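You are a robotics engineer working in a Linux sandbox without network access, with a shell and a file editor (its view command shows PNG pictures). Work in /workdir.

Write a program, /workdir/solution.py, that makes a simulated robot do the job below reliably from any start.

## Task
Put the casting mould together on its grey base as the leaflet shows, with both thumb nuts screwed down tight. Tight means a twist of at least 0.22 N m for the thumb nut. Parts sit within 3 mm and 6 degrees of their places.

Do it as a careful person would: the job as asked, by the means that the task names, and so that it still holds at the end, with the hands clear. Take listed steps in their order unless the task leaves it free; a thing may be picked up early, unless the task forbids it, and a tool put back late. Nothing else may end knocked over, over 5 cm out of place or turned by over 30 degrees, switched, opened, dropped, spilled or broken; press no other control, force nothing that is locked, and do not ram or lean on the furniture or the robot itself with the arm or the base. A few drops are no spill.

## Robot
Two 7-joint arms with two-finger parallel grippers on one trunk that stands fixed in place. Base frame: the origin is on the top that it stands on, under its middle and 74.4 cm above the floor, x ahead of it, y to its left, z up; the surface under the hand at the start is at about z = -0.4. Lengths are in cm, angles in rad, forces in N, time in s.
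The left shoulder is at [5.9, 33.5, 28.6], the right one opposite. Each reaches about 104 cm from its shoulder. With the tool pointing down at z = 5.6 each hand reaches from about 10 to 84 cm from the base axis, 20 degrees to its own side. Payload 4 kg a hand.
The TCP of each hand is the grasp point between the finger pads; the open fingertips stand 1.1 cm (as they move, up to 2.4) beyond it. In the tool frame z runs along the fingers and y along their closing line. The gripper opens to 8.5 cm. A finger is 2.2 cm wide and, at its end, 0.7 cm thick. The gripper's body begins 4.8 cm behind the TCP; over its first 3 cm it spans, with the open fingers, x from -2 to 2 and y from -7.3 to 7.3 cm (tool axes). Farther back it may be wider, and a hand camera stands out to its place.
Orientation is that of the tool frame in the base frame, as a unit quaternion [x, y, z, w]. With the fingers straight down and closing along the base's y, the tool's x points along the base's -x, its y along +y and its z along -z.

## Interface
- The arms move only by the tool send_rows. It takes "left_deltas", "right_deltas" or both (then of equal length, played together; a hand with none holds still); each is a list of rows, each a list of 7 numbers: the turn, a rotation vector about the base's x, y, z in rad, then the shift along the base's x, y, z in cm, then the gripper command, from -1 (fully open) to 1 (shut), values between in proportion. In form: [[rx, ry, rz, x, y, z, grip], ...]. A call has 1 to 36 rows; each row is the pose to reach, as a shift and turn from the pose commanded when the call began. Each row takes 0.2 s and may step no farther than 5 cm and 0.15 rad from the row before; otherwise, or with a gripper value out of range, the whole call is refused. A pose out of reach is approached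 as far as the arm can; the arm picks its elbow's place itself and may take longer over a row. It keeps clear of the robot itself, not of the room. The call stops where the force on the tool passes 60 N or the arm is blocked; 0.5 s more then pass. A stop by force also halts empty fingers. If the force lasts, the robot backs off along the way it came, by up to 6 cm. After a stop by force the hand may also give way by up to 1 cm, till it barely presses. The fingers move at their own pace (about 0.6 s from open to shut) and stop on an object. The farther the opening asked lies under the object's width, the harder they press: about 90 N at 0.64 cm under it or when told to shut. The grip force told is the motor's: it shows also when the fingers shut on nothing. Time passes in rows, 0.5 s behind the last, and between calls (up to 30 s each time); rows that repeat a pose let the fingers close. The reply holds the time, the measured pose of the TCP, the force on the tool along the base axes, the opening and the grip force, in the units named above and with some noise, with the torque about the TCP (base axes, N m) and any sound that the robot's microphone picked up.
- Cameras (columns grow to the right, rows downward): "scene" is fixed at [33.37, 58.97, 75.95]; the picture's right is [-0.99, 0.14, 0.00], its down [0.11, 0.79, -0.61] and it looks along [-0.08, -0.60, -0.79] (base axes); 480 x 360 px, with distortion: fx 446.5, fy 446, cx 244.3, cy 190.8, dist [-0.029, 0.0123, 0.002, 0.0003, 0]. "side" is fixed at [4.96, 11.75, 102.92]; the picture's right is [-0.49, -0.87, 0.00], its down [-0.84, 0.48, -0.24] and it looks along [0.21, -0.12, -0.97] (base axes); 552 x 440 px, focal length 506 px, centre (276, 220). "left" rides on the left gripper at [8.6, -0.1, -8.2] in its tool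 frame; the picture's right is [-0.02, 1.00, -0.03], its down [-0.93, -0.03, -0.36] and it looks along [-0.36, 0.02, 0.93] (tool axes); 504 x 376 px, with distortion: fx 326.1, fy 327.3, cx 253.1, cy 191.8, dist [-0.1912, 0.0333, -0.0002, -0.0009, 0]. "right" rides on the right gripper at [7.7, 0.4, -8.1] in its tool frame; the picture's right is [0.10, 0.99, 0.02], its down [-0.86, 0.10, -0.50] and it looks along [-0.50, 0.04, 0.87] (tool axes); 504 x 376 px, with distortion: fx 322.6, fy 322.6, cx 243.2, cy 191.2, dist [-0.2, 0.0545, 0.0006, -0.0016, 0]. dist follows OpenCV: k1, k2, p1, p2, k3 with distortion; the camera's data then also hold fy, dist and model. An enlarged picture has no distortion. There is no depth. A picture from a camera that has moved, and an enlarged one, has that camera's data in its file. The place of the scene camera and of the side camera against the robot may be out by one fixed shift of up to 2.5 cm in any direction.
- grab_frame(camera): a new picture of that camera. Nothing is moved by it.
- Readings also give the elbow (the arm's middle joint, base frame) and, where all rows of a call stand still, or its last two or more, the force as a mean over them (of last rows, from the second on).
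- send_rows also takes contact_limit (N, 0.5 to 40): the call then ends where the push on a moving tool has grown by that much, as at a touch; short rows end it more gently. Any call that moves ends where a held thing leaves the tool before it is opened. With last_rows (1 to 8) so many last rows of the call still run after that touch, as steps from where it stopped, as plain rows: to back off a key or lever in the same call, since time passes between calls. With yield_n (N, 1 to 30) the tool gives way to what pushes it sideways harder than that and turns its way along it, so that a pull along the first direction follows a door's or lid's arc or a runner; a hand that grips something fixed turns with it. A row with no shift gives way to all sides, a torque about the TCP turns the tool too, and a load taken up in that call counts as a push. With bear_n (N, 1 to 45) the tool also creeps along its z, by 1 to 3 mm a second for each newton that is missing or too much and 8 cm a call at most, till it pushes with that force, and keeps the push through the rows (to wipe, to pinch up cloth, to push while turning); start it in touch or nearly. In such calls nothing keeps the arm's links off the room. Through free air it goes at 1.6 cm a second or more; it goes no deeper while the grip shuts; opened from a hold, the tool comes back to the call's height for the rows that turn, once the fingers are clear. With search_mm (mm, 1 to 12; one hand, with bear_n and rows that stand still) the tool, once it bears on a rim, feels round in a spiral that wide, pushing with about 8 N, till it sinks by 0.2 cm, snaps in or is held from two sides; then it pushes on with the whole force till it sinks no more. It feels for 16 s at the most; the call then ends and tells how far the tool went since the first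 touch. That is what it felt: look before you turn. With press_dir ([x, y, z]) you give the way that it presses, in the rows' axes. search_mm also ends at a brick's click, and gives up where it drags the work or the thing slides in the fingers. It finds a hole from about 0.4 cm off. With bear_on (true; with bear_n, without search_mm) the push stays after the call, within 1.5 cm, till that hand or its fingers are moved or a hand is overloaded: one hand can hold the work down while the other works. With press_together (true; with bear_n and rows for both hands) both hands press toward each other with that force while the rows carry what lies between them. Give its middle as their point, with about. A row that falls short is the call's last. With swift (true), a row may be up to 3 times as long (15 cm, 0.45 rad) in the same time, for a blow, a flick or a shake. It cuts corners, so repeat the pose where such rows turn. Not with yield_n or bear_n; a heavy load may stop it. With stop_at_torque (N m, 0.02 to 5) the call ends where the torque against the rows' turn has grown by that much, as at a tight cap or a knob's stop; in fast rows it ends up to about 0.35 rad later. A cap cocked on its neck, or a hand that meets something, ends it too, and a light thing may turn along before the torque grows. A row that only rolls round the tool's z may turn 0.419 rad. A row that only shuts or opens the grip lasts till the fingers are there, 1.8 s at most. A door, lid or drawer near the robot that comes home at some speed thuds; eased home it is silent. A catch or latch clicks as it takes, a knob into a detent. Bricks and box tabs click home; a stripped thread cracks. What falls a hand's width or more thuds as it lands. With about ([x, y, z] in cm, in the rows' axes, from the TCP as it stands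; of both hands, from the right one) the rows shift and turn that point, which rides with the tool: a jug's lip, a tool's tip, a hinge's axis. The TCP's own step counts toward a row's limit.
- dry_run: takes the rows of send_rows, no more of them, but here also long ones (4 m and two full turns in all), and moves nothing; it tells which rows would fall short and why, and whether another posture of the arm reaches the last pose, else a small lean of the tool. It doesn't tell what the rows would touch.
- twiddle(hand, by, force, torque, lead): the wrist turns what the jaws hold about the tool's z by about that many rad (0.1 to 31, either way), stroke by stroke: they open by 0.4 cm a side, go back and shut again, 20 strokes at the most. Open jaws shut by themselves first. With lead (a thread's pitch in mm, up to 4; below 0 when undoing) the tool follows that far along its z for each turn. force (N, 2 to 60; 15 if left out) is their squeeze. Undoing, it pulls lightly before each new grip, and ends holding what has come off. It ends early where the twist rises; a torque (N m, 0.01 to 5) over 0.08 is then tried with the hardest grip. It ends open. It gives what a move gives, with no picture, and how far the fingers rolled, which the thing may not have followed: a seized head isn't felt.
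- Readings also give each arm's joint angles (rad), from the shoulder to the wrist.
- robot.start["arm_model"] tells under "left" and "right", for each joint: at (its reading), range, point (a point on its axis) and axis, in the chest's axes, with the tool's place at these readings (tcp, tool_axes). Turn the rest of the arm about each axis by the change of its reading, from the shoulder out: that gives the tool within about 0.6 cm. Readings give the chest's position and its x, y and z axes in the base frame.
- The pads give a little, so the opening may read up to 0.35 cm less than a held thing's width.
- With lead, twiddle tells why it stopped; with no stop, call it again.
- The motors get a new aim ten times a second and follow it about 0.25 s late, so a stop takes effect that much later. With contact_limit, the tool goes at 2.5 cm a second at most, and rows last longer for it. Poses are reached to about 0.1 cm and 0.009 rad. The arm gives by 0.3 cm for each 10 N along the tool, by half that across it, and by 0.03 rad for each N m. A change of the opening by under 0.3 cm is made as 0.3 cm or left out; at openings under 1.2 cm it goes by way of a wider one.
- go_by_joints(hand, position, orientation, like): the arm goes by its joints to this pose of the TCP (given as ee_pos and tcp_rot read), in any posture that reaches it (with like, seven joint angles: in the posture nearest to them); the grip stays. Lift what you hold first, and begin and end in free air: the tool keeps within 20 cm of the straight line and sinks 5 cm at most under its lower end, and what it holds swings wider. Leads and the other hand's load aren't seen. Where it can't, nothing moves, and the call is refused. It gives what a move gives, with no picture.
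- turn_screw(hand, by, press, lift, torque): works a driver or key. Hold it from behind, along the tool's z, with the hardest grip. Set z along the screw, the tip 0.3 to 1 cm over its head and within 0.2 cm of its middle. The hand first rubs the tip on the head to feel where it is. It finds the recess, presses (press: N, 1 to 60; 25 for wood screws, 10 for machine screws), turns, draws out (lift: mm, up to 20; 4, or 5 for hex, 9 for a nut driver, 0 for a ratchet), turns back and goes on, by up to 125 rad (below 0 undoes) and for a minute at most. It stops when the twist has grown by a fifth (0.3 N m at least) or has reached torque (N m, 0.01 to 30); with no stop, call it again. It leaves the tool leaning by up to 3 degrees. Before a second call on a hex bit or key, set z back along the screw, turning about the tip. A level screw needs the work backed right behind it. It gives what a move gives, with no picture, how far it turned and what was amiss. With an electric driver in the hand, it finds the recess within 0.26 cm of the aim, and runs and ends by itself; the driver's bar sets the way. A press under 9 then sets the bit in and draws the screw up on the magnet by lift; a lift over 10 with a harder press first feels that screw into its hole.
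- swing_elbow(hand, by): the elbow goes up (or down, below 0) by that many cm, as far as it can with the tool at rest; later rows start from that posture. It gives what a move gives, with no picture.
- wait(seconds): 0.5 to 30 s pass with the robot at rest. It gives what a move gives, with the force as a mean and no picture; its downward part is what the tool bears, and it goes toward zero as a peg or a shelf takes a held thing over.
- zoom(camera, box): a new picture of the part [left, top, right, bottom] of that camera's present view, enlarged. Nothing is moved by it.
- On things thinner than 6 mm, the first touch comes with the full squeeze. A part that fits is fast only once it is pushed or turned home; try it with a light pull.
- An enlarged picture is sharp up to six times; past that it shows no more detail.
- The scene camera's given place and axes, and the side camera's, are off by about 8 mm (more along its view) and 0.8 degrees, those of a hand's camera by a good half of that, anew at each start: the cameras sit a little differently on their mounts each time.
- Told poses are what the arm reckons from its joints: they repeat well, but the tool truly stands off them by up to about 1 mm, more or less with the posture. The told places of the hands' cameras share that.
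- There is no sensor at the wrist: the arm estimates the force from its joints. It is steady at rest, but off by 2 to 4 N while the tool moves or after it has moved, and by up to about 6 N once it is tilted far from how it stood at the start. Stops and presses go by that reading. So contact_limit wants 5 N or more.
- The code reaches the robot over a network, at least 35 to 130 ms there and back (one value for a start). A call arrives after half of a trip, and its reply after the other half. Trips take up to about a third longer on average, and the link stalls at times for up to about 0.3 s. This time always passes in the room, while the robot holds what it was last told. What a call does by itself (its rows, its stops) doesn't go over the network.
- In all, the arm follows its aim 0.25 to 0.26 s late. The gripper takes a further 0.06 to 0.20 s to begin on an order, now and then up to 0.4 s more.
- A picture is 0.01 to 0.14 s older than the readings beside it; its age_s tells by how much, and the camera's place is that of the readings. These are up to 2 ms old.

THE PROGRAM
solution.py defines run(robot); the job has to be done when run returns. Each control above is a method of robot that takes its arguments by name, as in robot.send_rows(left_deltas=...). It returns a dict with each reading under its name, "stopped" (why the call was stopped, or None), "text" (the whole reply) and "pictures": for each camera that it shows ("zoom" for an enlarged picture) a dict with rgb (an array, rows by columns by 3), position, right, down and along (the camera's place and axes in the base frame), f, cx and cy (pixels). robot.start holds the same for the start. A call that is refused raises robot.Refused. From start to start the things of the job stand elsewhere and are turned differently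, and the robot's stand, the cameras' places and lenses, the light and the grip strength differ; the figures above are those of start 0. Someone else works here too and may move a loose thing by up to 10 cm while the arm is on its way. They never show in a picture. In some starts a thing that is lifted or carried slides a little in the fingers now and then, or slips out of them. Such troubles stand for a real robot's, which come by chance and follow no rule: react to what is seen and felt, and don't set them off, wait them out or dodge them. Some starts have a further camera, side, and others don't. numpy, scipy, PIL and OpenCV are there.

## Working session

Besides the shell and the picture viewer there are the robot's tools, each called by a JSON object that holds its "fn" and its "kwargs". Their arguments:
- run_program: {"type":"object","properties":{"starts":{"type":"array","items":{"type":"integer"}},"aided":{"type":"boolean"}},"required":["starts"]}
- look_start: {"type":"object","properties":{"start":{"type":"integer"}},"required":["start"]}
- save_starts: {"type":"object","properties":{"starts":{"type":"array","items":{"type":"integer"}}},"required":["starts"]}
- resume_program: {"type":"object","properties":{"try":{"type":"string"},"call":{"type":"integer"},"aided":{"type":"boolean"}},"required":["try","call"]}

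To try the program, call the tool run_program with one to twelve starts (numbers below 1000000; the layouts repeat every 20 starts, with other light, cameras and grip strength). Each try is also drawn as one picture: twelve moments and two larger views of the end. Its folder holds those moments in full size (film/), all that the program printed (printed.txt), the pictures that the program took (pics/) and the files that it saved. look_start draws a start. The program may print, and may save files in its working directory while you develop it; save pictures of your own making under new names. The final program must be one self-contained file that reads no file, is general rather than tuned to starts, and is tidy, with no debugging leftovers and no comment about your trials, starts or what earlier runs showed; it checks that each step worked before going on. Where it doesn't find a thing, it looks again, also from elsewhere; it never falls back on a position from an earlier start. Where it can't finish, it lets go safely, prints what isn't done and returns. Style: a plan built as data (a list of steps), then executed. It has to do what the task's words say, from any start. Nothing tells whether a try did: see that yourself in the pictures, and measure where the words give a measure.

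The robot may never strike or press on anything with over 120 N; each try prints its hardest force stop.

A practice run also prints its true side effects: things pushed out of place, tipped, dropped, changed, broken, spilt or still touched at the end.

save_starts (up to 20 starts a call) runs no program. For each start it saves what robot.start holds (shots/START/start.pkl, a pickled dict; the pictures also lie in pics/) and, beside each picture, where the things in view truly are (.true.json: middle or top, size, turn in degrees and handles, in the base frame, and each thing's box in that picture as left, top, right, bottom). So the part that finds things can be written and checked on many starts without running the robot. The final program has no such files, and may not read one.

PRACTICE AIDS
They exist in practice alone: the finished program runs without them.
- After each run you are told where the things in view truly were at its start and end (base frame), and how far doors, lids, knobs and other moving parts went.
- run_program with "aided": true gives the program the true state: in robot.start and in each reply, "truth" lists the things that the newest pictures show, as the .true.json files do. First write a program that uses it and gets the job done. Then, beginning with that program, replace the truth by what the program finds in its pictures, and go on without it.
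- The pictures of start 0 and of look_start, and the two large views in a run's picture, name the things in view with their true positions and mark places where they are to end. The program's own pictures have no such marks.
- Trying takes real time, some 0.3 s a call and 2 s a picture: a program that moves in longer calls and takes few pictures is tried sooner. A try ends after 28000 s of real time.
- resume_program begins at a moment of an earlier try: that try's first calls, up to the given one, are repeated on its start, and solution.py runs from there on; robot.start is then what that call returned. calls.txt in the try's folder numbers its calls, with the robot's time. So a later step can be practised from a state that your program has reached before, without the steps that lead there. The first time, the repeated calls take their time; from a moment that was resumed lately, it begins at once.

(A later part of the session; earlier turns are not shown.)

```bash
cd /workdir && cat src/f_scene.py
```

```text
# ---------------------------------------------------------------- the scene

@dataclass(eq=False)
class Part:
    """A thing on the table. Once it is fitted, `seat` is its pose in the base's frame."""
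    kind: Kind
    shape: Shape
    pose: np.ndarray
    seat: np.ndarray = None
    astray: bool = False  # it has to be looked for, beginning at its pose
    missed: int = 0       # how many searches for it were in vain

    def solids(self):
        return self.shape.solids(self.pose)

    def points(self):
        return apply(self.pose, self.shape.points)


class Scene:
    """What is known of the robot's surroundings."""

    def __init__(self, hands):
        self.stand = [column(0, 0, 5.5, (-2, 5.5)), column(0, 0, 4.3, (5, 10)),
                      box((-10, 6.5), (-3.3, 3.3), (8.5, 12.5)),
                      column(0, 0, 2.3, (0, 100)).at(shift(-1, 0, 11) @ turn(-0.3 * Y))]
        for x, y, _ in (hand.chain.points[0] for hand in hands):
            self.stand += [column(x, y, 4.8, (-2, 20)), column(x, y, 6.3, (20, 33.5)),
                           box((x - 5.4, x + 5.4), (y - 5.4, y + 5.4), (-2, 0.5)),
                           box((x - 7, x), (y - 2.8, y + 2.8), (-2, 11))]
        self.table, self.scale, self.base, self.rack = 0.0, 1.25, None, None
        self.shapes, self.parts = {}, []
        self.furnish(turn(0.2 * Z) @ shift(46, 0, 0), (-36, 45), (3, 15))

    def furnish(self, mat, edges, leaflet, neighbour=NEIGHBOUR):
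        """Places the walls, the leaflet and the neighbour's things, which all go by the mat."""
        (right, left), (foot, middle), (far, near) = edges, leaflet, neighbour
        self.mat, self.edges, self.leaflet = mat, edges, leaflet
        sheet = box((0, 14), (-LEAFLET / 2 - 2, LEAFLET / 2 + 2), (0, 31))
        walls = [box((-120, 60), (right - 40, right - 3.2), (-80, 150)), box((23, 60), (-90, 120), (-80, 150))]
        things = [box(xs, (left + y, left + 60), (0, height)) for xs, y, height in (
            ((-16, far), near + 1, 11.5), ((-16, far), near, 2.5), ((-22, -15), NEIGHBOUR[1], 2.5),
            ((-42, -22), NEIGHBOUR[1], 6), ((0, 23), 13, 31))]
        self.room = [b.at(mat) for b in (*walls, *things, sheet.at(shift(foot - 0.5, middle, 0) @ turn(0.42 * Y)))]

    def floor(self, height=0.0):
        return box((-60, 120), (-120, 120), (self.table - 30, self.table + height))

    def known(self, without=()):
        return [part for part in (self.base, self.rack, *self.parts)
                if part and part not in without and (part is self.base or not part.astray)]

    def things(self, without=()):
        return [solid for part in self.known(without) for solid in part.solids()]

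    def solids(self, without=()):
        return self.stand + self.room + self.things(without)

    def all_of(self, kind):
        return [part for part in self.parts if part.kind is kind]

    def loose(self, kind):
        return [part for part in self.all_of(kind) if part.seat is None and not part.astray]

    def strays(self, kind):
        return [part for part in self.all_of(kind) if part.astray]

    def open_seats(self, kind):
        seats = [shift(np.multiply(seat[:3], self.scale)) @ turn(seat[3] * Z) for seat in seats_of(kind)]
        taken = [part.seat for part in self.all_of(kind) if part.seat is not None]
        return [seat for seat in seats if all(distance(seat, other) > 1 for other in taken)]

    def note(self, part, pose):
        """Notes where a part was seen, and whether that is in one of its seats."""
        part.pose, part.astray = pose, False
        for seat, twin in itertools.product(self.open_seats(part.kind), twins(part.kind)):
            place = self.base.pose @ seat @ twin
            play = difference(place, pose)
            screwed = min(play[2], 0) * (part.kind is NUT)
            if abs(play[5]) < 0.2 and alike(part.kind, raised(place, screwed), pose, 0.25, 0.09):
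                part.pose, part.seat = moved(raised(place, screwed), play * (1, 1, 0, 0, 0, 1)), seat
                return

    def built(self):
        return [self.base] + [part for part in self.parts if part.seat is not None]

    def mould(self):
        """The base and all that is fitted to it, as one shape."""
        placed = [(part.shape, inverse(self.base.pose) @ part.pose) for part in self.built()]
        return Shape(np.vstack([shape.edges(pose) for shape, pose in placed]),
                     [solid for shape, pose in placed for solid in shape.solids(pose)])

    def move_mould(self, pose):
        motion = pose @ inverse(self.base.pose)
        for part in self.built():
            part.pose = motion @ part.pose

    def spots(self, part, attitude=np.eye(4)):
        """Free places where a part can be put down in that attitude, the handiest first."""
        half = np.abs(attitude[:3, :3]) @ part.shape.half
        if part.kind.plate and half[1] < 1:
            slots = [self.rack.pose @ shift(0, y, RACK_FLOOR * self.scale + half[2]) @ attitude
                     for y in RACK_SLOTS * self.scale]
            free = [slot for slot in slots if clearance(np.array([[*slot[:3, 3], 1]]), self.things()) > 0]
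            return sorted(free, key=lambda slot: -slot[0, 3])[:3]
        solids, radius = self.solids(), np.linalg.norm(half[:2])
        places = [np.array([x, y, self.table + half[2]]) for x in range(12, 42, 3) for y in range(-30, 30, 3)]
        room = [(clearance(np.array([[*place, radius]]), solids, 6.0), place) for place in places]
        room.sort(key=lambda pair: 0.15 * np.linalg.norm(pair[1][:2] - (30, -4)) - pair[0])
        return [shift(place) @ turn(yaw * Z) @ attitude
                for gap, place in room[:3] if gap > 0.5 for yaw in (0, 3 * PI / 4)]

    def gap_under(self, nut):
        return (inverse(self.base.pose) @ nut.pose)[2, 3] - (COLLAR_TOP + NUT_HALF) * self.scale

    def guides(self, shape, seat):
        """The fitted parts whose grooves or notches a plate runs in."""
        balls = skin(shape.solids(seat), 0.5)
        return [part for part in self.built()[1:] if clearance(balls, part.shape.solids(part.seat)) < 0.15]


# ---------------------------------------------------------------- planning moves

CARRY_HEIGHT = 11.5
WRIST = 30.0  # how far the wrist is behind the TCP
LEVERS = np.array([3, 3, 3, 3, 2, 2, 1])  # how much each joint moves the tool
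TILTS = np.radians([0, 15, -15, 30, -30, 45, -45, 58, -58])
Stance = namedtuple("Stance", "cost pose joints")
# The hand gets at a part's place from a hover, by way of a gate, and from there against `way`.
Access = namedtuple("Access", "cost hover gate way place")
Grasp = namedtuple("Grasp", "cost hand part grip width access")
Meeting = namedtuple("Meeting", "cost give take")
Shove = namedtuple("Shove", "cost hand way access")
Team = namedtuple("Team", "cost grasp brace")
SHOVE_LENGTH = 5.2
STROKE = 0.8  # how far a hand rolls with one grip on a nut that it tightens
NO_STANCE = Stance(np.inf, None, None)


def cheapest(options, default=None):
    return min((option for option in options if option and option.cost < np.inf),
               key=lambda option: option.cost, default=default)


def nearest(accesses, joints):
    """The best of the accesses for an arm that comes from these joint angles."""
    return cheapest(a._replace(cost=a.cost + 0.2 * np.abs(a.hover.joints - joints).max()) for a in accesses)


def crowding(gap, least, ample):
    """The cost of passing things at this gap."""
    return np.inf if gap < least else 2 * max(ample - gap, 0) / (ample - least)


def at_ease(tool):
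    """Whether the tool points no higher than level, with the wrist away from the trunk."""
    x, y, _ = apply(tool, -WRIST * Z)
    return tool[2, 2] < 0.05 and (x > 10 or x > -5 and abs(y) > 25)


def along_pads(tool, direction):
    return unit(direction - (direction @ tool[:3, 1]) * tool[:3, 1])


def grip_for(pinch, tilt, shape, scale, ups):
    """The tool's pose in the part's frame for a pinch, leant about the closing line; None if it can't hold.

    The fingertips keep off the surface on which the part rests with one of `ups` pointing up.
    """
    width = pinch.width * scale
    tip = scaled(pinch.pose, scale) @ turn(tilt * Y) @ shift((0.85 - 0.6 * abs(np.sin(tilt))) * Z)
    for up in ups:
        heights, way = shape.points @ up, along_pads(tip, up)
        corners = apply(tip, np.c_[rectangle(1.1, width / 2 + 0.7), np.zeros(4)])
        lack = heights.min() + min(0.2, np.ptp(heights) / 4) - (corners @ up).min()
        tip = shift(max(lack, 0) * way / max(way @ up, 0.3)) @ tip
    pad = [(x, width / 2 - 0.02, -z) for x in np.linspace(-0.8, 0.8, 5) for z in np.linspace(0.2, 1.8, 5)]
    if min(b.gap(apply(tip, np.array(pad))).min() for b in shape.boxes) > 0:
        return None
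    return tip @ shift(-fingertip(width) * Z)


class Pilot:
    """Finds ways for the arms that keep clear of things, and moves them there."""

    def __init__(self, hands, scene):
        self.hands, self.scene = hands, scene
        self.random = np.random.default_rng(0)
        self.tried = []    # gates that were used; a further attempt prefers others
        self.refused = []  # postures that the robot would not go to

    def other(self, hand):
        return self.hands[hand is self.hands[0]]

    def rest(self, hand):
        """The joint angles in which an arm is out of the other one's way."""
        heading = 1.0 if hand.name == "left" else yaw_of(self.scene.mat) + 0.2
        return np.array([hand.chain.axes[0, 2] * heading, -0.1, 0, 1.6, 0, 1.55, np.clip(hand.joints[6], -2.8, 2.8)])

    def arm(self, hand, joints):
        """Solids round an arm, with a margin."""
        joints = np.atleast_2d(joints)
        tool = np.array([(0, 0, -1, 4), (0, 4, -6, 3.5), (0, -4, -6, 3.5), (*hand.mount[:3, 3], 3.5)])
        balls = np.vstack([hand.chain.balls(joints), carried(hand.chain.tools(joints), tool)])
        return [column(x, y, r + 1.5, (z - r - 1, z + r + 1)) for x, y, z, r in balls]

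    def obstacles(self, hand, without=()):
        """What a hand has to keep clear of while the other arm is at rest."""
        return self.scene.solids(without) + self.arm(self.other(hand), self.rest(self.other(hand)))

    def stance(self, hand, start, end, solids):
        """The best posture at `start` from which the tool can go straight to `end`."""
        (first, cost), (last, more) = hand.chain.postures(start), hand.chain.postures(end)
        costs = np.maximum(cost, more) + np.where(np.abs(first - last).max(1) < 1.0, 0, np.inf)
        best = NO_STANCE
        for i in np.argsort(costs):
            if costs[i] < best.cost and all(np.abs(first[i] - joints).max() > 0.25 for joints in self.refused):
                gap = clearance(hand.chain.balls(np.array([first[i], last[i]])), solids)
                best = cheapest([best, Stance(costs[i] + crowding(gap, 0.5, 3), start, first[i])], NO_STANCE)
        return best

    def viewpoint(self, hand, poses, solids=None):
        """The stance, among tool poses, that is safe and soonest reached."""
        solids = (solids or self.obstacles(hand)) + [self.scene.floor(8)]
        balls = hand.balls(WIDEST, 2.0)
        stances = [self.stance(hand, pose, pose, solids) for pose in poses
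                   if clearance(carried([pose], balls), solids) > 2]
        return cheapest(s._replace(cost=s.cost + 0.5 * np.abs(s.joints - hand.joints).max())
                        for s in stances if s.cost < np.inf)

    def vantage(self, hand, target, flaw, arm):
        """The best stance from which a camera sees the target past the other arm.

        flaw() gives the cost of the direction from the target to the camera.
        """
        def cost_of(eye):
            ray = unit(eye - target)
            line = np.c_[np.linspace(target + 4 * ray, eye, 14), np.zeros(14)]
            gap = min(clearance(line[4:], arm), clearance(line, self.scene.stand + self.scene.room) + 1)
            return 2 * crowding(gap, -1, 3) + flaw(ray)

        camera = hand.pose @ hand.mount
        if unit(apply(inverse(camera), target))[2] > 0.95 and cost_of(camera[:3, 3]) < 1:
            if 26 < np.linalg.norm(camera[:3, 3] - target) < 50:
                return Stance(0, hand.pose, hand.joints)
        eyes = [target + reach * apply(turn(heading * Z) @ turn(-slope * Y), X)
                for reach, slope, count in ((34, 0.6, 16), (42, 0.8, 16), (36, 1.1, 10), (36, 1.4, 4))
                for heading in np.arange(count) * 2 * PI / count]
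        best = NO_STANCE
        for cost, eye in sorted(((cost_of(eye), eye) for eye in eyes), key=lambda pair: pair[0]):
            if cost + 0.6 < best.cost:
                stance = self.viewpoint(hand, hand.facing(eye, target), self.scene.solids() + arm)
                if stance and clearance(self.sweep(hand, stance.joints, stance.joints), arm) > 2:
                    blocked = clearance(self.sweep(hand, hand.joints, stance.joints), arm) < 1
                    cost += stance.cost + 0.5 * abs(stance.joints[0] - self.rest(hand)[0]) + 3 * blocked
                    best = cheapest([best, stance._replace(cost=cost)])
        return best

    def look(self, target, flaw):
        """Points the camera of an empty hand at a target; gives that hand, or None."""
        stances = {hand: self.vantage(hand, target, flaw, self.arm(self.other(hand), self.rest(self.other(hand))))
                   for hand in self.hands if not hand.load}
        hand = min(stances, key=lambda hand: stances[hand].cost)
        if stances[hand].cost == np.inf:
            return None
        hand.grip(WIDEST)
        self.go(hand, stances[hand])
        return hand

    def watch(self, hand, part, grip):
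        """Brings the other hand's camera to where it sees, from the side, the place that this hand visits."""
        watcher, place = self.other(hand), hand.visit.place
        target = place[:3, 3] + 2 * Z
        down = self.stance(hand, place @ grip, hand.pose, [])
        arm = self.arm(hand, [hand.joints] + [down.joints] * (down.joints is not None))
        own = unit((place @ grip @ hand.mount)[:3, 3] - target)

        def flaw(ray):
            edge_on = part.kind.plate * max(0.5 - abs(ray @ place[:3, 1]), 0)
            return 12 * (max(ray @ own - 0.6, 0) + edge_on) + 3 * max(ray[2] - 0.65, 0)

        stance = self.vantage(watcher, target, flaw, arm)
        if stance.cost < np.inf:
            watcher.grip(WIDEST)
            self.travel(watcher, stance)

    def access(self, hand, shape, place, grip, fingers, rise, solids):
        """How the hand gets at a part in a place, with the gate so far (a vector) from it; or None."""
        tool = place @ grip
        if tool[2, 2] > -0.45 or clearance(carried([tool], fingers), [self.scene.floor()]) < 0.1:
            return None
        hover = self.stance(hand, self.hover_over(shape, place, tool, rise), tool, solids)
        if hover.cost == np.inf:
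            return None
        path = [shift(rise * t) @ tool for t in (0, 0.5, 1)]
< truncated lines 298-314 >
...lace in (part.pose @ twin for twin in twins(part.kind)):
            grip = grip_for(pinch, tilt, part.shape, self.scene.scale, [place[2, :3], *ups])
            if grip is not None:
                access = self.access(hand, part.shape, place, grip, fingers, 3 * along_pads(place @ grip, Z), solids)
                if access:
                    cost = access.cost + 0.1 * np.abs(access.hover.joints - hand.joints).max()
                    yield Grasp(cost, hand, part, grip, width, access)

    def puts(self, hand, part, grip, width, places, rise):
        """The accesses by which a hand can bring a part, so gripped, to one of the places."""
        solids, fingers = self.obstacles(hand, [part]), hand.balls(width + GAPE, 0.7)
        return [access for place, twin in itertools.product(places, twins(part.kind))
                if (access := self.access(hand, part.shape, place @ twin, grip, fingers, rise * Z, solids))]

    def put(self, hand, places, rise):
        """The best access for the part in a hand, or None."""
        return nearest(self.puts(hand, hand.load, hand.hold, hand.width, places, rise), hand.joints)

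    def grasp(self, parts, places, rise, tilts=TILTS):
        """The best grasp that takes one of the parts to one of the places, or None."""
        best = None
        for tilt, hand, pinch, part in itertools.product(tilts, self.hands, parts[0].kind.pinches, parts):
            if best and best.cost < 3 * abs(tilt) + 0.6:
                continue
            puts = {}
            for grasp in self.picks(hand, part, pinch, tilt, [Z]):
                if not best or grasp.cost < best.cost:
                    key = tuple(grasp.grip[:3, 3].round(1))
                    if key not in puts:
                        puts[key] = self.puts(hand, part, grasp.grip, grasp.width, places, rise)
                    if put := nearest(puts[key], grasp.access.hover.joints):
                        best = cheapest([best, grasp._replace(cost=grasp.cost + put.cost)])
        return best

    def salvage(self, parts):
        """The best grasp on fallen parts, if possible one from which the other hand can take over; or None."""
        kind = parts[0].kind
        choices = itertools.product(self.hands, parts, kind.pinches + kind.spares,
                                    np.radians(np.arange(-60, 61, 15) if kind.plate else np.arange(-180, 180, 15)))
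        grasps = sorted((grasp for choice in choices for grasp in self.picks(*choice)), key=lambda g: g.cost)
        return next((g for g in grasps if any(self.takeovers(g.hand, g.part, g.grip, g.width))), cheapest(grasps))

    def poke(self, hand, tip, rise, solids):
        """How a hand gets the tip of its shut fingers to a pose, or just over it; or None."""
        tip = raised(tip, np.abs(tip[2, :2]) @ SHUT_TIPS.half[:2])
        return self.access(hand, SHUT_TIPS, tip, shift(-fingertip(0) * Z), hand.balls(0, 0.7), rise, solids)

    def braces(self, hand, nut):
        """The accesses by which a hand can press on the base's rim, each with balls that cover the arm."""
        scene, solids = self.scene, self.scene.solids()
        for x, y, heading, tilt, roll in itertools.product((-8.3, 0, 8.3), (-6.1, 6.1), (-0.8, 0, 0.8),
                                                           (0.6, 0.9), np.arange(4) * PI / 2):
            outward = turn((np.arctan2(np.sign(y), np.sign(x)) + heading) * Z) @ turn(tilt * Y)
            tip = scene.base.pose @ shift(x * scene.scale, y * scene.scale, 0.4) @ outward @ turn(roll * Z) @ DOWN
            if (access := self.poke(hand, tip, -5 * tip[:3, 2], solids)) and at_ease(access.hover.pose):
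                joints = access.hover.joints
                gripper = carried([access.hover.pose, access.gate, tip @ shift(-fingertip(0) * Z)], hand.balls(0, 2))
                cost = access.cost + 30 / distance(tip, nut.pose) + abs(joints[0] - self.rest(hand)[0])
                yield access._replace(cost=cost), np.vstack([hand.chain.balls(joints), gripper])

    def strokes(self, hand, nut):
        """The grasps from which a hand can give a nut a stroke, each with solids round the arm."""
        solids = self.obstacles(hand, [nut])
        for tilt in TILTS[:3]:
            for grasp in self.picks(hand, nut, NUT.pinches[0], tilt):
                hover = grasp.access.hover
                ends = [grasp.access.place @ turn(-roll * Z) @ grasp.grip for roll in (0, STROKE)]
                stances = [hover] + [self.stance(hand, end, hover.pose, solids) for end in ends]
                cost = (grasp.cost + 4 * abs(tilt) + max(stance.cost for stance in stances)
                        + crowding(clearance(carried(ends, hand.body()), solids), 0.5, 3))
                if cost < np.inf and all(np.abs(stance.joints - hover.joints).max() < 1 for stance in stances):
                    yield grasp._replace(cost=cost), self.arm(hand, [stance.joints for stance in stances])

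    def team(self, nut):
        """The best grasp for strokes at a nut, if possible with the other hand steadying the base; or None."""
        best = None
        for hand in self.hands:
            braces = sorted(self.braces(self.other(hand), nut), key=lambda pair: pair[0].cost)
            for grasp, arm in self.strokes(hand, nut):
                best = cheapest([best, Team(grasp.cost + 50, grasp, None)])
                for brace, balls in braces:
                    if grasp.cost + brace.cost < best.cost:
                        cost = grasp.cost + brace.cost + 2 * crowding(clearance(balls, arm, 8), 1, 8)
                        best = cheapest([best, Team(cost, grasp, brace)])
        return best

    def shove(self, part):
        """The best push with shut fingers that takes a part to where it has more room; or None."""
        balls, floor, options = skin(part.solids(), 0.6), self.scene.table + 0.15, []
        solids = [solid for solid in self.scene.solids([part]) if clearance(balls, [solid], 9) < 9]
        points, tips = balls[:, :3], skin([b.at(shift(-fingertip(0) * Z)) for b in finger_boxes(0)[:4]], 0.8)
        axis = part.pose[:3, np.argmax(part.shape.half - 20 * np.abs(part.pose[2, :3]))]

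        def gaps(offset):
            return np.min([np.full(len(points), 3)] + [solid.gap(points + offset) for solid in solids], 0)

        for heading in spun(turn(np.arctan2(axis[1], axis[0]) * Z), 1, PI / 8):
            way = heading[:3, 0]
            steps = np.outer(np.linspace(0, SHOVE_LENGTH, 13), way)
            before, *passing, after = map(gaps, steps)
            if np.mean((before > 0.4) & (np.min(passing, 0) < 0)) > 0.03:
                continue
            for point, spin in itertools.product(self.random.permutation(points)[:150], spun(heading, 2, PI / 2)):
                tip = shift(*(point - 1.8 * way)[:2], max(point[2] - 0.6, floor)) @ spin @ DOWN
                if tip[2, 3] < point[2] - 0.25 and clearance(carried([tip], tips), part.solids()) > 0.3:
                    gap = clearance(carried([shift(step) @ tip for step in steps], tips), solids)
                    lever = abs(np.cross(way, point - part.pose[:3, 3])[2])
                    options.append((crowding(gap, 0.1, 0.6) + 0.5 * lever - 5 * np.mean(after - before), tip, way))
        shoves = []
        for cost, tip, way in sorted(options, key=lambda option: option[0])[:60]:
            for hand, spin, tilt in itertools.product(self.hands, (0, PI), (0, 0.5, -0.5)):
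                start, obstacles = tip @ turn(spin * Z) @ turn(tilt * Y), self.obstacles(hand, [part])
                access = cost < np.inf and self.poke(hand, start, 3 * Z, obstacles + part.solids())
                if access and self.poke(hand, shift(SHOVE_LENGTH * way) @ start, 3 * Z, obstacles):
                    shoves.append(Shove(cost + access.cost, hand, way, access))
        return cheapest(shoves)

    def takeovers(self, giver, part, hold, held_width):
        """The grasps by which the other hand can take, upright, a part that is held so."""
        taker = self.other(giver)
        gripper = finger_boxes(held_width) + finger_boxes(held_width + GAPE)
        gripper += [column(x, y, r, (z - r, z + r)) for x, y, z, r in giver.body()]
        solids = [solid.at(hold @ shift(-back * Z)) for solid in gripper for back in (0, 3, 7)]
        for pinch, tilt in itertools.product(part.kind.pinches, TILTS):
            upright, width = grip_for(pinch, tilt, part.shape, self.scene.scale, [Z]), pinch.width * self.scene.scale
            if upright is not None:
                balls = carried([upright @ shift(-back * Z) for back in (0, 3, 7)], taker.balls(width + GAPE, 0.9))
                grasp = cheapest(Grasp(crowding(clearance(carried([twin], balls), solids, 1.5), 0.25, 1.5),
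                                       taker, part, twin @ upright, width, None) for twin in twins(part.kind))
                if grasp:
                    yield grasp

    def meeting(self, giver, places, rise):
        """The giver's access and the taker's grasp for passing a part from hand to hand; or None."""
        taker, part, solids = self.other(giver), giver.load, self.scene.solids([giver.load])
        solids.append(self.scene.floor(8))

        def worth(grasp):
            puts = self.puts(taker, part, grasp.grip, grasp.width, places, rise)
            return grasp.cost + min([put.cost for put in puts] + [10 + grasp.grip[2, 2]])

        def straight(hand, place, grip):
            tool = place @ grip
            back, outward = tool @ shift(-11 * Z), tool[1, 2] * BOTH[HANDS.index(hand.name)]
            if not at_ease(back) or outward > 0.3 or clearance(carried([tool], hand.balls(WIDEST, 2.0)), solids) < 2:
                return None
            hover = self.stance(hand, back, tool, solids)
            return cheapest([Access(hover.cost, hover, tool @ shift(-4 * Z), -tool[:3, 2], place)])

        for grasp in sorted(self.takeovers(giver, part, giver.hold, giver.width), key=worth)[:4]:
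            meetings = []
            attitudes = Rotation.random(8000, self.random)
            lowered = np.maximum(*(attitudes.apply(grip[:3, 2])[:, 2] for grip in (giver.hold, grasp.grip))) < 0.05
            for attitude in attitudes[lowered].as_rotvec()[:700]:
                place = shift(self.random.uniform((22, -15, 14), (42, 20, 42))) @ turn(attitude)
                if (give := straight(giver, place, giver.hold)) and (take := straight(taker, place, grasp.grip)):
                    gap = clearance(taker.chain.balls(take.hover.joints), self.arm(giver, give.hover.joints), 8)
                    cost = give.cost + take.cost + crowding(gap, 2, 8) + 0.08 * place[2, 3]
                    meetings.append(Meeting(cost, give, grasp._replace(access=take)))
            if meeting := cheapest(meetings):
                return meeting
        return None

    def enter(self, hand, access):
        """Takes a hand to the hover of an access."""
        self.tried.append(access.gate)
        self.go(hand, access.hover)
        hand.visit = access

    def join(self, hand, access):
        """Takes a hand to the hover of an access beside the other hand, which stays."""
        self.tried.append(access.gate)
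        self.travel(hand, access.hover)
        hand.visit = access

    def go(self, hand, stance):
        """Takes an arm to a stance; the other one first makes room, if it has to."""
        other = self.other(hand)
        lower = [shift(0, 0, -6), shift(0, 0, -12)]
        balls = np.vstack([self.sweep(hand, hand.joints, stance.joints),
                           carried(lower, self.sweep(hand, stance.joints, stance.joints))])
        if clearance(balls, self.arm(other, other.joints)) < 2.5:
            self.park(other)
        self.travel(hand, stance)

    def park(self, hand):
        """Takes an arm to its rest; the other one goes first if it bars the way."""
        try:
            self.retire(hand)
        except Refusal:
            self.retire(self.other(hand))
            self.retire(hand)

    def retire(self, hand):
        joints = self.rest(hand)
        pose = hand.chain.tools(joints[None])[0]
        if distance(pose, hand.pose) > 3:
            self.travel(hand, Stance(0, pose, joints))

    def sweep(self, hand, start, end):
        """Balls that cover an arm and its load on the way from one posture to another."""
        joints = np.linspace(start, end, int(np.ceil(np.abs((end - start) * LEVERS).max() / 0.2)) + 1)
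        balls = hand.balls(hand.opening, 2.0)
        if hand.load:
            balls = np.vstack([balls, skin(hand.load.shape.solids(inverse(hand.hold)), 1.5)])
        return np.vstack([hand.chain.balls(joints), carried(hand.chain.tools(joints), balls)])

    def route(self, hand, end, direct):
        """The postures by way of which an arm gets to another; free ways are grown from both ends."""
        other, start = self.other(hand), hand.joints
        solids = self.scene.solids([hand.load]) + self.arm(other, other.joints) + [self.scene.floor(7)]
        margin = min(clearance(self.sweep(hand, joints, joints), solids, 2.4) for joints in (start, end)) - 0.4

        def free(one, two):
            return clearance(self.sweep(hand, one, two), solids, margin) >= margin

        if direct and free(start, end):
            return []
        sides = [[start]], [[end]]
        for attempt in range(1200):
            margin = min(margin, 2.4 - attempt / 600)
            one, two = (side[self.random.integers(len(side))][-1] for side in sides)
            swerve = self.random.normal(0, 1, 7) * self.random.uniform(0.05, 0.3 + attempt / 2000)
            via = np.clip(one + self.random.uniform() * (two - one) + swerve, *(hand.chain.limits * 0.95).T)
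            if via[3] < 0.4 or not at_ease(hand.chain.tools(via[None])[0]) or not free(via, via):
                continue
            links = []
            for side in sides:
                others = sorted(side[1:], key=lambda way: np.linalg.norm((way[-1] - via) * LEVERS))
                way = next((way for way in side[:1] + others[:2] if free(way[-1], via)), None)
                if way:
                    side.append(way + [via])
                    links.append(way[1:])
            if len(links) == 2:
                return links[0] + [via] + links[1][::-1]
        raise Refusal(f"the {hand.name} arm found no free way")

    def travel(self, hand, stance):
        """Takes an arm to a stance, by another way where the robot refuses one."""
        if np.abs(stance.joints - hand.joints).max() < 0.002:
            return
        for direct in (True, False, False, False):
            vias = self.route(hand, stance.joints, direct)
            with suppress(Refusal):
                for joints in vias:
                    hand.swing(hand.chain.tools(joints[None])[0], joints)
                hand.swing(stance.pose, stance.joints)
                return
        self.refused.append(stance.joints)
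        raise Refusal(f"the robot found no way for the {hand.name} arm")
```

```bash
cd /workdir && sed -n 290,320p src/f_scene.py; sed -n 1,380p src/g_job.py
```

```text
        """How the hand gets at a part in a place, with the gate so far (a vector) from it; or None."""
        tool = place @ grip
        if tool[2, 2] > -0.45 or clearance(carried([tool], fingers), [self.scene.floor()]) < 0.1:
            return None
        hover = self.stance(hand, self.hover_over(shape, place, tool, rise), tool, solids)
        if hover.cost == np.inf:
            return None
        path = [shift(rise * t) @ tool for t in (0, 0.5, 1)]
        path += [moved(path[2], difference(path[2], hover.pose) * t) for t in (0.3, 0.65, 1)]
        cost = (hover.cost + 1.5 * np.arccos(min(-tool[2, 2], 1))
                + 2 * sum(distance(gate, path[2]) < 1.5 and angle(gate, path[2]) < 0.3 for gate in self.tried)
                + crowding(clearance(carried(path, fingers), solids, 1.0), 0.15, 1.0)
                + crowding(clearance(carried(path[3:], skin(shape.solids(inverse(grip)), 1.0)), solids, 0.6), 0, 0.6))
        return Access(cost, hover, path[2], unit(rise), place) if cost < np.inf else None

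    def hover_over(self, shape, place, tool, rise):
        out = Z - tool[:3, 2]
        climb = self.scene.table + CARRY_HEIGHT - apply(place, shape.points)[:, 2].min() - rise[2]
        return shift(rise + out / out[2] * max(climb, 1)) @ tool

    def picks(self, hand, part, pinch, tilt, ups=()):
        """The grasps by which a hand can take a part where it lies."""
        width = pinch.width * self.scene.scale
        solids, fingers = self.obstacles(hand, [part]), hand.balls(width + GAPE, 0.7)
        for place in (part.pose @ twin for twin in twins(part.kind)):
            grip = grip_for(pinch, tilt, part.shape, self.scene.scale, [place[2, :3], *ups])
            if grip is not None:
                access = self.access(hand, part.shape, place, grip, fingers, 3 * along_pads(place @ grip, Z), solids)
                if access:
                    cost = access.cost + 0.1 * np.abs(access.hover.joints - hand.joints).max()
                    yield Grasp(cost, hand, part, grip, width, access)


# ---------------------------------------------------------------- looking

# Where the cameras stand and what they look at, to cover the table.
LOOKOUTS = [("right", (32, -14, 40), (30, -24)), ("right", (22, -8, 38), (10, -14)),
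            ("right", (32, 5, 40), (34, 5)), ("left", (30, 34, 40), (30, 32)),
            ("left", (22, 10, 38), (10, 14))]
MORE_LOOKOUTS = [("left", (22, 48, 36), (12, 44)), ("left", (36, 22, 36), (42, 24)),
                 ("right", (38, -20, 36), (44, -24)), ("right", (28, -28, 36), (24, -38))]
# The last joint's angle, the tool's lean and its height over the base, for calibration.
CALIBRATION_VIEWS = [(2.4, 0, 20), (2.4, 0, 12), (1.2, 0.5, 12), (0, 0, 12), (0, -0.45, 14), (-1.6, 0.2, 12)]


Lead = namedtuple("Lead", "merit pose")


def best_first(leads):
    return sorted(leads, key=lambda lead: -lead.merit)


class Eyes:
    """Finds things with the hand cameras and keeps the scene up to date."""

    def __init__(self, hands, scene, pilot):
        self.hands, self.scene, self.pilot = hands, scene, pilot
        self.drift = np.zeros(3)  # a look that is repeated is taken from a little elsewhere

    def move_on(self):
        self.drift = self.pilot.random.uniform(-6, 6, 3) * (1, 1, 0)

    def overview(self, name, eye, target):
        """Four enlarged pictures from about that place; none if the arm can't get there."""
        hand = self.hands[HANDS.index(name)]
        stance = self.pilot.viewpoint(hand, hand.facing(eye + self.drift, (*target, 0) + self.drift))
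        if not stance:
            return []
        self.pilot.go(hand, stance)
        return [hand.picture(low, low + 0.52) for low in 0.48 * np.array([(0, 0), (1, 0), (0, 1), (1, 1)])]

    def survey(self):
        """Finds the base and the mat, calibrates the cameras, and notes where the parts lie."""
        scene = self.scene
        stops = [pictures for lookout in LOOKOUTS if (pictures := self.overview(*lookout))]
        found, scale = spot_base(stops if self.drift.any() else stops[-3:], 1.8)
        self.move_on()
        if found.support < 0.5:
            raise Setback("the base was not found")
        scene.base, scene.scale, scene.parts = Part(None, Shape(*base_model(), scale), found.pose), scale, []
        scene.furnish(*spot_mat(stops, scene.table - 0.5))
        self.calibrate()
        for picture in itertools.chain(*stops):
            picture.hand.correct(picture)
        scene.furnish(*spot_mat(stops, scene.table))
        corner = scene.mat @ shift(scene.edges[1] * Y)
        if picture := self.look_at(apply(corner, np.array([-3, 7, 2])), 9):
            scene.furnish(scene.mat, scene.edges, scene.leaflet, spot_neighbour(picture, corner))
        scene.shapes = {kind: Shape(*kind.model(), scene.scale) for kind in KINDS}
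        scene.parts = [Part(kind, scene.shapes[kind], scene.base.pose, astray=True)
                       for kind in KINDS for _ in seats_of(kind)]
        for kind in KINDS:
            self.spot(kind, stops)
        for lookout in MORE_LOOKOUTS:
            if any(part.astray for part in scene.parts) and (pictures := self.overview(*lookout)):
                for kind in filter(scene.strays, KINDS):
                    self.spot(kind, [pictures])
        self.spot_rack(stops)

    def calibrate(self):
        scene, sightings = self.scene, []
        for hand in self.hands[::-1]:
            greys = []
            for view in CALIBRATION_VIEWS[::1 if hand.joints[6] > 0.4 else -1]:
                stance = self.calibration_stance(hand, *view)
                if not stance:
                    continue
                self.pilot.go(hand, stance)
                picture = hand.picture_of(scene.base.pose[None, :3, 3], 9)
                found = fit(scene.base.shape, scene.base.pose, [picture], (1.2, 1.2, 1.8, 0.02, 0.02, 0.06))
                found = closely(scene.base.shape, found.pose, [picture], (1, 1, 1, 0.1, 0.1, 0.1))
                if found.support > 0.75:
                    sightings.append((hand.name, picture.told, inverse(picture.pose) @ found.pose))
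                    greys.append(grey_of(found.pose, scene.scale, picture))
            if len(greys) < 3:
                raise Setback(f"the {hand.name} camera saw too little of the base")
            hand.balance = hand.balance * 90 / np.median(greys, 0)
        pose, scene.scale, corrections = calibrate(sightings, scene.scale)
        scene.base = Part(None, Shape(*base_model(), scene.scale), pose)
        scene.table = pose[2, 3] - BASE_THICKNESS * scene.scale
        for hand in self.hands:
            hand.correction = corrections[hand.name]

    def calibration_stance(self, hand, roll, tilt, height):
        middle = self.scene.base.pose[:3, 3]
        sideways = np.cross(Z, unit((middle - hand.chain.points[0]) * (1, 1, 0)))
        for lean in (0, 0.3, 0.6):
            poses = [shift(middle + height * Z) @ turn(lean * sideways) @ turn(yaw * Z) @ DOWN @ turn(tilt * Y)
                     for yaw in np.arange(16) * PI / 8]
            stances = [self.pilot.viewpoint(hand, [pose]) for pose in poses]
            stance = cheapest(s._replace(cost=abs(s.joints[6] - roll)) for s in stances if s)
            if stance and stance.cost < 0.7:
                return stance
        return None

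    def standing_height(self, kind):
        return self.scene.table + self.scene.shapes[kind].half[2] + kind.plate * RACK_FLOOR * self.scene.scale

    def stands(self, part):
        """Whether a part stands upright on the table or in the rack."""
        upright = abs(part.pose[2, 2]) if part.kind.reversible else part.pose[2, 2]
        return upright > 0.99 and abs(part.pose[2, 3] - self.standing_height(part.kind)) < 0.4

    def spot(self, kind, stops):
        """Finds the missing parts of a kind, as far as the pictures show them standing upright."""
        scene, shape = self.scene, self.scene.shapes[kind]
        hidden = [scene.floor(RACK_TOP * scene.scale)] if kind.plate else []
        found = []
        for pictures in stops:
            matches = standing_matches(kind, shape, pictures, self.standing_height(kind),
                                       area_around(pictures[0].eye, 38))
            for score, pose in [match for match in matches if self.vacant(kind, match[1])][:6]:
                result = fit(shape, pose, pictures, (0.25, 0.25, 0.1, 0, 0, 0.3 / np.linalg.norm(shape.half[:2])),
                             hidden + scene.things() + scene.stand)
                if result.support > 0.72 and result.share > 0.4:
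                    found.append((score + result.support, result.pose))
        for _, pose in sorted(found, key=lambda pair: -pair[0]):
            if scene.strays(kind) and self.vacant(kind, pose):
                scene.note(scene.strays(kind)[0], pose)

    def spot_rack(self, stops):
        """Finds the rack under the plates; a plate that is not in it is to be looked for there."""
        scene, shape = self.scene, Shape(*rack_model(), self.scene.scale)
        plates = [part for part in scene.parts if part.kind.plate]
        poses = [plate.pose for plate in plates if not plate.astray]
        if len(poses) < 3:
            raise Setback("the rack was not found")
        inner = min(poses, key=lambda pose: sum(distance(pose, other) for other in poses))
        pictures = min(stops, key=lambda pictures: distance(pictures[0].pose, inner))
        fits = [fit(shape, inner @ shift(0, y, scene.table - inner[2, 3]), pictures,
                    (0.3, 0.3, 0, 0, 0, 0.03), scene.solids()) for y in RACK_SLOTS * scene.scale]
        scene.rack = Part(None, shape, max(fits, key=lambda found: found.support).pose)
        for plate in plates:
            if plate.astray or distance(plate.pose, scene.rack.pose) > shape.reach:
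                plate.pose, plate.astray = scene.rack.pose, True

    def vacant(self, kind, pose):
        """Whether a part can be here: not in another thing, nor among the neighbour's round caps."""
        if kind.turns == 0 and (inverse(self.scene.mat) @ pose)[1, 3] > self.scene.edges[1]:
            return False
        return clearance(np.array([[*pose[:3, 3], 0.7]]), self.scene.things() + self.scene.stand) > 0

    def look_at(self, target, reach, flaw=lambda ray: 12 * (1 - ray[2])):
        """A picture of what lies within reach of a target, from above unless flaw() says otherwise."""
        hand = self.pilot.look(target, flaw)
        return hand and hand.picture_of(target[None], reach)

    def places_round(self, pose):
        """Places that cover the table, from that pose outward."""
        scene, (right, left) = self.scene, self.scene.edges
        grid = apply(scene.mat, np.array([(x, y, 3) for x in (-2, -17, -32, -47)
                                          for y in np.linspace(right + 5, left + 3, 7)]))
        here = np.r_[pose[:2, 3], scene.table + 3]
        return [here, *sorted(grid + self.drift, key=lambda place: np.linalg.norm(place - here))]

    def find_mould(self):
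        """Finds the mould again after it has been pushed about."""
        scene, mould, span = self.scene, self.scene.mould(), np.arange(-13, 13.1, 0.5)
        shifts = np.array([(x, y, 0) for x in span for y in span])
        self.move_on()
        if picture := self.look_at(scene.base.pose[:3, 3] + self.drift, 24):
            field, rough = spread(sharp_lines(picture.rgb), 4), []
            for pose in (scene.base.pose @ turn(yaw * Z) for yaw in np.arange(-PI / 2, PI / 2, 0.04)):
                scores = glance(mould, pose, shifts, picture, field)
                rough.append(Lead(scores.max(), shift(shifts[scores.argmax()]) @ pose))
            found = max((fit(mould, pose, [picture], (0.6, 0.6, 0.1, 0, 0, 0.05), scene.solids(scene.built()))
                         for _, pose in best_first(rough)[:12]), key=lambda found: found.evidence)
            if found.support > 0.55 and found.share > 0.5:
                scene.move_mould(raised(found.pose, scene.base.pose[2, 3] - found.pose[2, 3]))
                scene.base.astray = False

    def search(self, part):
        """Looks all over the table for a part that may lie in any attitude."""
        scene = self.scene
        self.move_on()
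        for place in self.places_round(part.pose):
            leads = [lead.pose for lead in self.leads(part, self.views(part, place, 9), []) if lead.merit > 0.2]
            for _ in range(2):
                near = [lead for lead in leads if distance(lead, leads[0]) < 4]
                leads = [lead for lead in leads if distance(lead, leads[0]) >= 4]
                if near and (pose := self.confirm(part, near[:4])) is not None:
                    for other in scene.parts:
                        inside = clearance(skin(other.solids(), 0.7), part.shape.solids(pose)) < -0.3
                        other.astray |= inside and other.seat is None
                    scene.note(part, pose)
                    return
        part.missed += 1

    def views(self, part, place, border):
        """Pictures of a place from above and, if that one is promising, from two more sides."""
        things, rays, backdrops = self.scene.things([part]), [], []
        points = place + np.c_[circle(1, count=6), np.ones(6)]

        def flaw(ray):
            hidden = np.any([solid.hides(points, place + 35 * ray, 0) for solid in things], 0).mean()
            return 5 * hidden + sum(16 * abs(ray @ other - 0.72) for other in rays) if rays else 12 * (1 - ray[2])

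        while len(rays) < 3 and (picture := self.look_at(place, part.shape.reach + border, flaw)):
            rays.append(unit(picture.eye - place))
            backdrops.append(Backdrop(picture, place, self.scene, part))
            if not backdrops[0].promising():
                return []
        return backdrops

    def possible(self, part, pose, error):
        """Whether, within that error, a part rests so on something, and is not another one of its kind."""
        scene = self.scene
        if any(alike(part.kind, other.pose, pose @ flip, 1.2, 0.4) for other in scene.known() for flip in WAYS_UP
               if other.kind is part.kind):
            return False
        return abs(clearance(skin(part.shape.solids(pose), 0.8), [scene.floor(), *scene.things([part])])) < error

    def tumble(self, part, pose, backdrops):
        """Fits a part whose pose is only roughly known in every respect."""
        pictures = [backdrop.picture for backdrop in backdrops]
        for slack in (1.0, 0.4):
            pose = fit(part.shape, pose, pictures, slack * np.repeat((0.6, 0.2), 3), self.scene.solids([part])).pose
        scores, shares = np.transpose([b.verdict(self.snap(part, pose, b.picture).pose) for b in backdrops])
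        return Lead(scores @ shares / (0.8 * shares + 0.2).sum(), pose)

    def snap(self, part, pose, picture):
        """Fits a part to one picture, by no more than a camera's place may be out."""
        return fit(part.shape, pose, [picture], (0.25, 0.25, 0.2, 0, 0, 0.01), self.scene.solids([part]),
                   pointing(pose[:3, 3], picture.eye))

    def way_up(self, part, pose, pictures):
        """How much the pictures speak for a pose, and against the same one turned over."""
        if part.kind.reversible:
            return 0
        telling, solids, total = part.shape.unlike(FLIP), self.scene.solids([part]), 0
        for picture in pictures:
            seen, lines = self.snap(part, pose, picture).pose, sharp_lines(picture.rgb)
            weight = unit(apply(inverse(pose), picture.eye))[1] ** 2 if part.kind.plate else 0.2
            for sign, flip in zip(BOTH, WAYS_UP):
                for trace in traces_of(telling, seen @ flip, [picture], solids, seen):
                    found = trace.on(spread(lines, max(1.2, 0.04 * trace.zoom))) > 0.2
                    total += sign * weight * trace.weights @ (found - 0.5)
        return total

    def leads(self, part, backdrops, guesses):
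        """The poses, the guesses among them, at which the pictures seem to show a part; the likeliest first."""
        rough, guesses = [], list(guesses)
        for backdrop in backdrops:
            for pose in tumbled_matches(part.kind, backdrop, 300):
                shifts = np.outer(np.arange(-9, 9.1, 0.3), unit(backdrop.picture.eye - pose[:3, 3]))
                scores = sum(glance(part.shape, pose, shifts, b.picture, b.field) for b in backdrops)
                rough.append(Lead(scores.max(), shift(shifts[scores.argmax()]) @ pose))
        for _, pose in best_first(rough)[:500]:
            fresh = len(guesses) < 14 and not any(alike(part.kind, pose, other, 1.2, 0.35) for other in guesses)
            if fresh and self.possible(part, pose, 1.8) and max(b.tint(pose) for b in backdrops) > 0.15:
                guesses.append(pose)
        leads = best_first(self.tumble(part, pose, backdrops) for pose in guesses)
        leads += [self.tumble(part, lead.pose @ FLIP, backdrops) for lead in leads[:2]]
        return best_first(lead for lead in leads if self.possible(part, lead.pose, 0.7))

    def confirm(self, part, guesses):
        """The pose of a part as near pictures from three sides agree on it, or None."""
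        backdrops = self.views(part, guesses[0][:3, 3], 2.5)
        leads = self.leads(part, backdrops, guesses) if len(backdrops) > 1 else []
        if not leads or leads[0].merit < 0.35:
            return None
        overturned = self.way_up(part, leads[0].pose, [backdrop.picture for backdrop in backdrops]) < 0
        return self.settled(part, leads[0].pose @ WAYS_UP[int(overturned)])

    def settled(self, part, pose):
        """The pose made exact where it shows that the part lies level, or on the table."""
        up = pose[2, :3]
        axis = np.round(0.5 * up / np.cos(0.08))
        pose = pose @ turn(np.cross(axis, up))
        if not part.kind.turns:
            pose = pose @ turn(np.arctan2(pose[2, 1], pose[2, 0]) * Z)
        lift = apply(pose, part.shape.points)[:, 2].min() - self.scene.table
        return raised(pose, -lift) if lift < 0.3 else pose

    def refit(self, part, pictures, slack, pivot=None):
        return fit(part.shape, part.pose, pictures, slack, self.scene.solids([part]), pivot)

    def check_loose(self, hand, part, slack):
        """Looks whether a part still lies as it lay, and notes its exact place."""
        picture = hand.picture_of(part.points(), 1 + slack)
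        spin = 0.1 * bool(part.kind.turns or abs(part.pose[2, 2]) < 0.99)
        found = self.refit(part, [picture], (slack, slack, 0.02, 0, 0, spin), shift(part.pose[:3, 3]))
        if found.support < 0.5:
            part.astray = True
            raise Setback(f"a {part.kind.name} is not where it was")
        part.pose = found.pose

    def pictures_at(self, hand, points, border):
        """Pictures of something at a hand's fingers, by its own camera and by the other one."""
        own, other = (viewer.picture_of(points, border) for viewer in (hand, self.pilot.other(hand)))
        other.fingers += own.fingers
        return [own, other]

    def mould_pictures(self, hand, part, slack):
        """Pictures of a part at the mould from both hands, made to agree on where the mould is."""
        scene, mould, pictures = self.scene, self.scene.mould(), []
        others = scene.solids(scene.built()) + (part.solids() if part.astray else [])
        foot = shift(*part.pose[:2, 3], scene.base.pose[2, 3] + 1)
        points = np.vstack([part.points(), apply(foot, np.r_[np.eye(3), -np.eye(3)] * (4, 4, 1))])
        for picture in self.pictures_at(hand, points, 2.5):
            found = fit(mould, scene.base.pose, [picture], (slack, slack, 0.15, 0.002, 0.002, 0.05 * slack),
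                        others, foot)
            if found.support > 0.45:
                if not pictures:
                    scene.move_mould(found.pose)
                picture.reseat(scene.base.pose @ inverse(found.pose))
                pictures.append(picture)
        if not pictures:
            scene.base.astray = True
            raise Setback("the mould is not where it was")
        return pictures

    def check_held(self, hand, pictures, slack):
        """Measures how the part lies in the fingers."""
        part = hand.load
        for slide in (slack, 1.4):
            slip = (slide, 0.15, slide, 0.02, 0.3 * slide, 0.01)
            found = self.refit(part, pictures, slip, hand.pose @ shift(0, 0, 1.5))
            if found.support > 0.5:
                spin = difference(np.eye(4), inverse(found.pose) @ part.pose)[5] * (not part.kind.turns)
                part.pose = found.pose @ turn(spin * Z)
                hand.hold = inverse(part.pose) @ hand.pose
                if self.way_up(part, part.pose, pictures) < -2:
                    hand.hold = FLIP @ hand.hold
                    raise Setback(f"the {part.kind.name} is upside down in the fingers")
                return
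        raise Setback(f"the {part.kind.name} does not show in the fingers")

    def sight_spot(self, hand, spot, slack):
        """Measures the held part over a free spot; gives that spot."""
        self.check_held(hand, self.pictures_at(hand, hand.load.points(), 2), slack)
        return spot

    def sight_seat(self, hand, seat, slack):
        """Measures the held part against the mould; gives the pose at which it will go in."""
        part, scene = hand.load, self.scene
        pictures = self.mould_pictures(hand, part, slack)
        self.check_held(hand, pictures, slack)
        guides = scene.guides(part.shape, seat) if part.kind.plate else []
        for guide in guides:
            found = self.refit(guide, pictures, (0.06, 0.06, 0.01, 0, 0, 0.06 / guide.shape.half[0]))
            if found.support > 0.6 and found.share > 0.3:
                guide.pose = found.pose
        place = scene.base.pose @ seat
        if not guides:
            return place
        arms = np.array([difference(place, guide.pose)[:3] for guide in guides]) * (1, 1, 0)
        plays = np.array([difference(scene.base.pose @ guide.seat, guide.pose)[:3] for guide in guides]) * (1, 1, 0)
        return moved(place, np.r_[plays.mean(0), np.cross(arms, plays).sum(0) / (arms ** 2).sum()])

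    def check_seated(self, hand, part):
        """Looks whether a part that was let go sits in its seat."""
        pictures = self.mould_pictures(hand, part, 0.25)
        found = self.refit(part, pictures, (0.2, 0.2, 0.3, 0.03, 0.03, 0.05 * bool(part.kind.turns)))
        if found.support > 0.5:
            self.scene.note(part, found.pose)
        if part.seat is None:
            part.astray = True
            raise Setback(f"a {part.kind.name} does not sit in its place")

    def check_nut(self, hand, nut):
        """Measures where a nut is on its stud; gives the gap under it."""
        scene, pictures = self.scene, self.mould_pictures(hand, nut, 0.4)
        found = max((fit(nut.shape, raised(nut.pose, gap - scene.gap_under(nut)), pictures, (0.1, 0.1, 0.4, 0, 0, 0),
                         scene.solids([nut])) for gap in (0.1, 0.7)), key=lambda found: found.support)
        if found.support < 0.45:
            nut.seat, nut.astray = None, True
            raise Setback("a thumb nut does not show on its stud")
        nut.pose = found.pose
        return scene.gap_under(nut)
```

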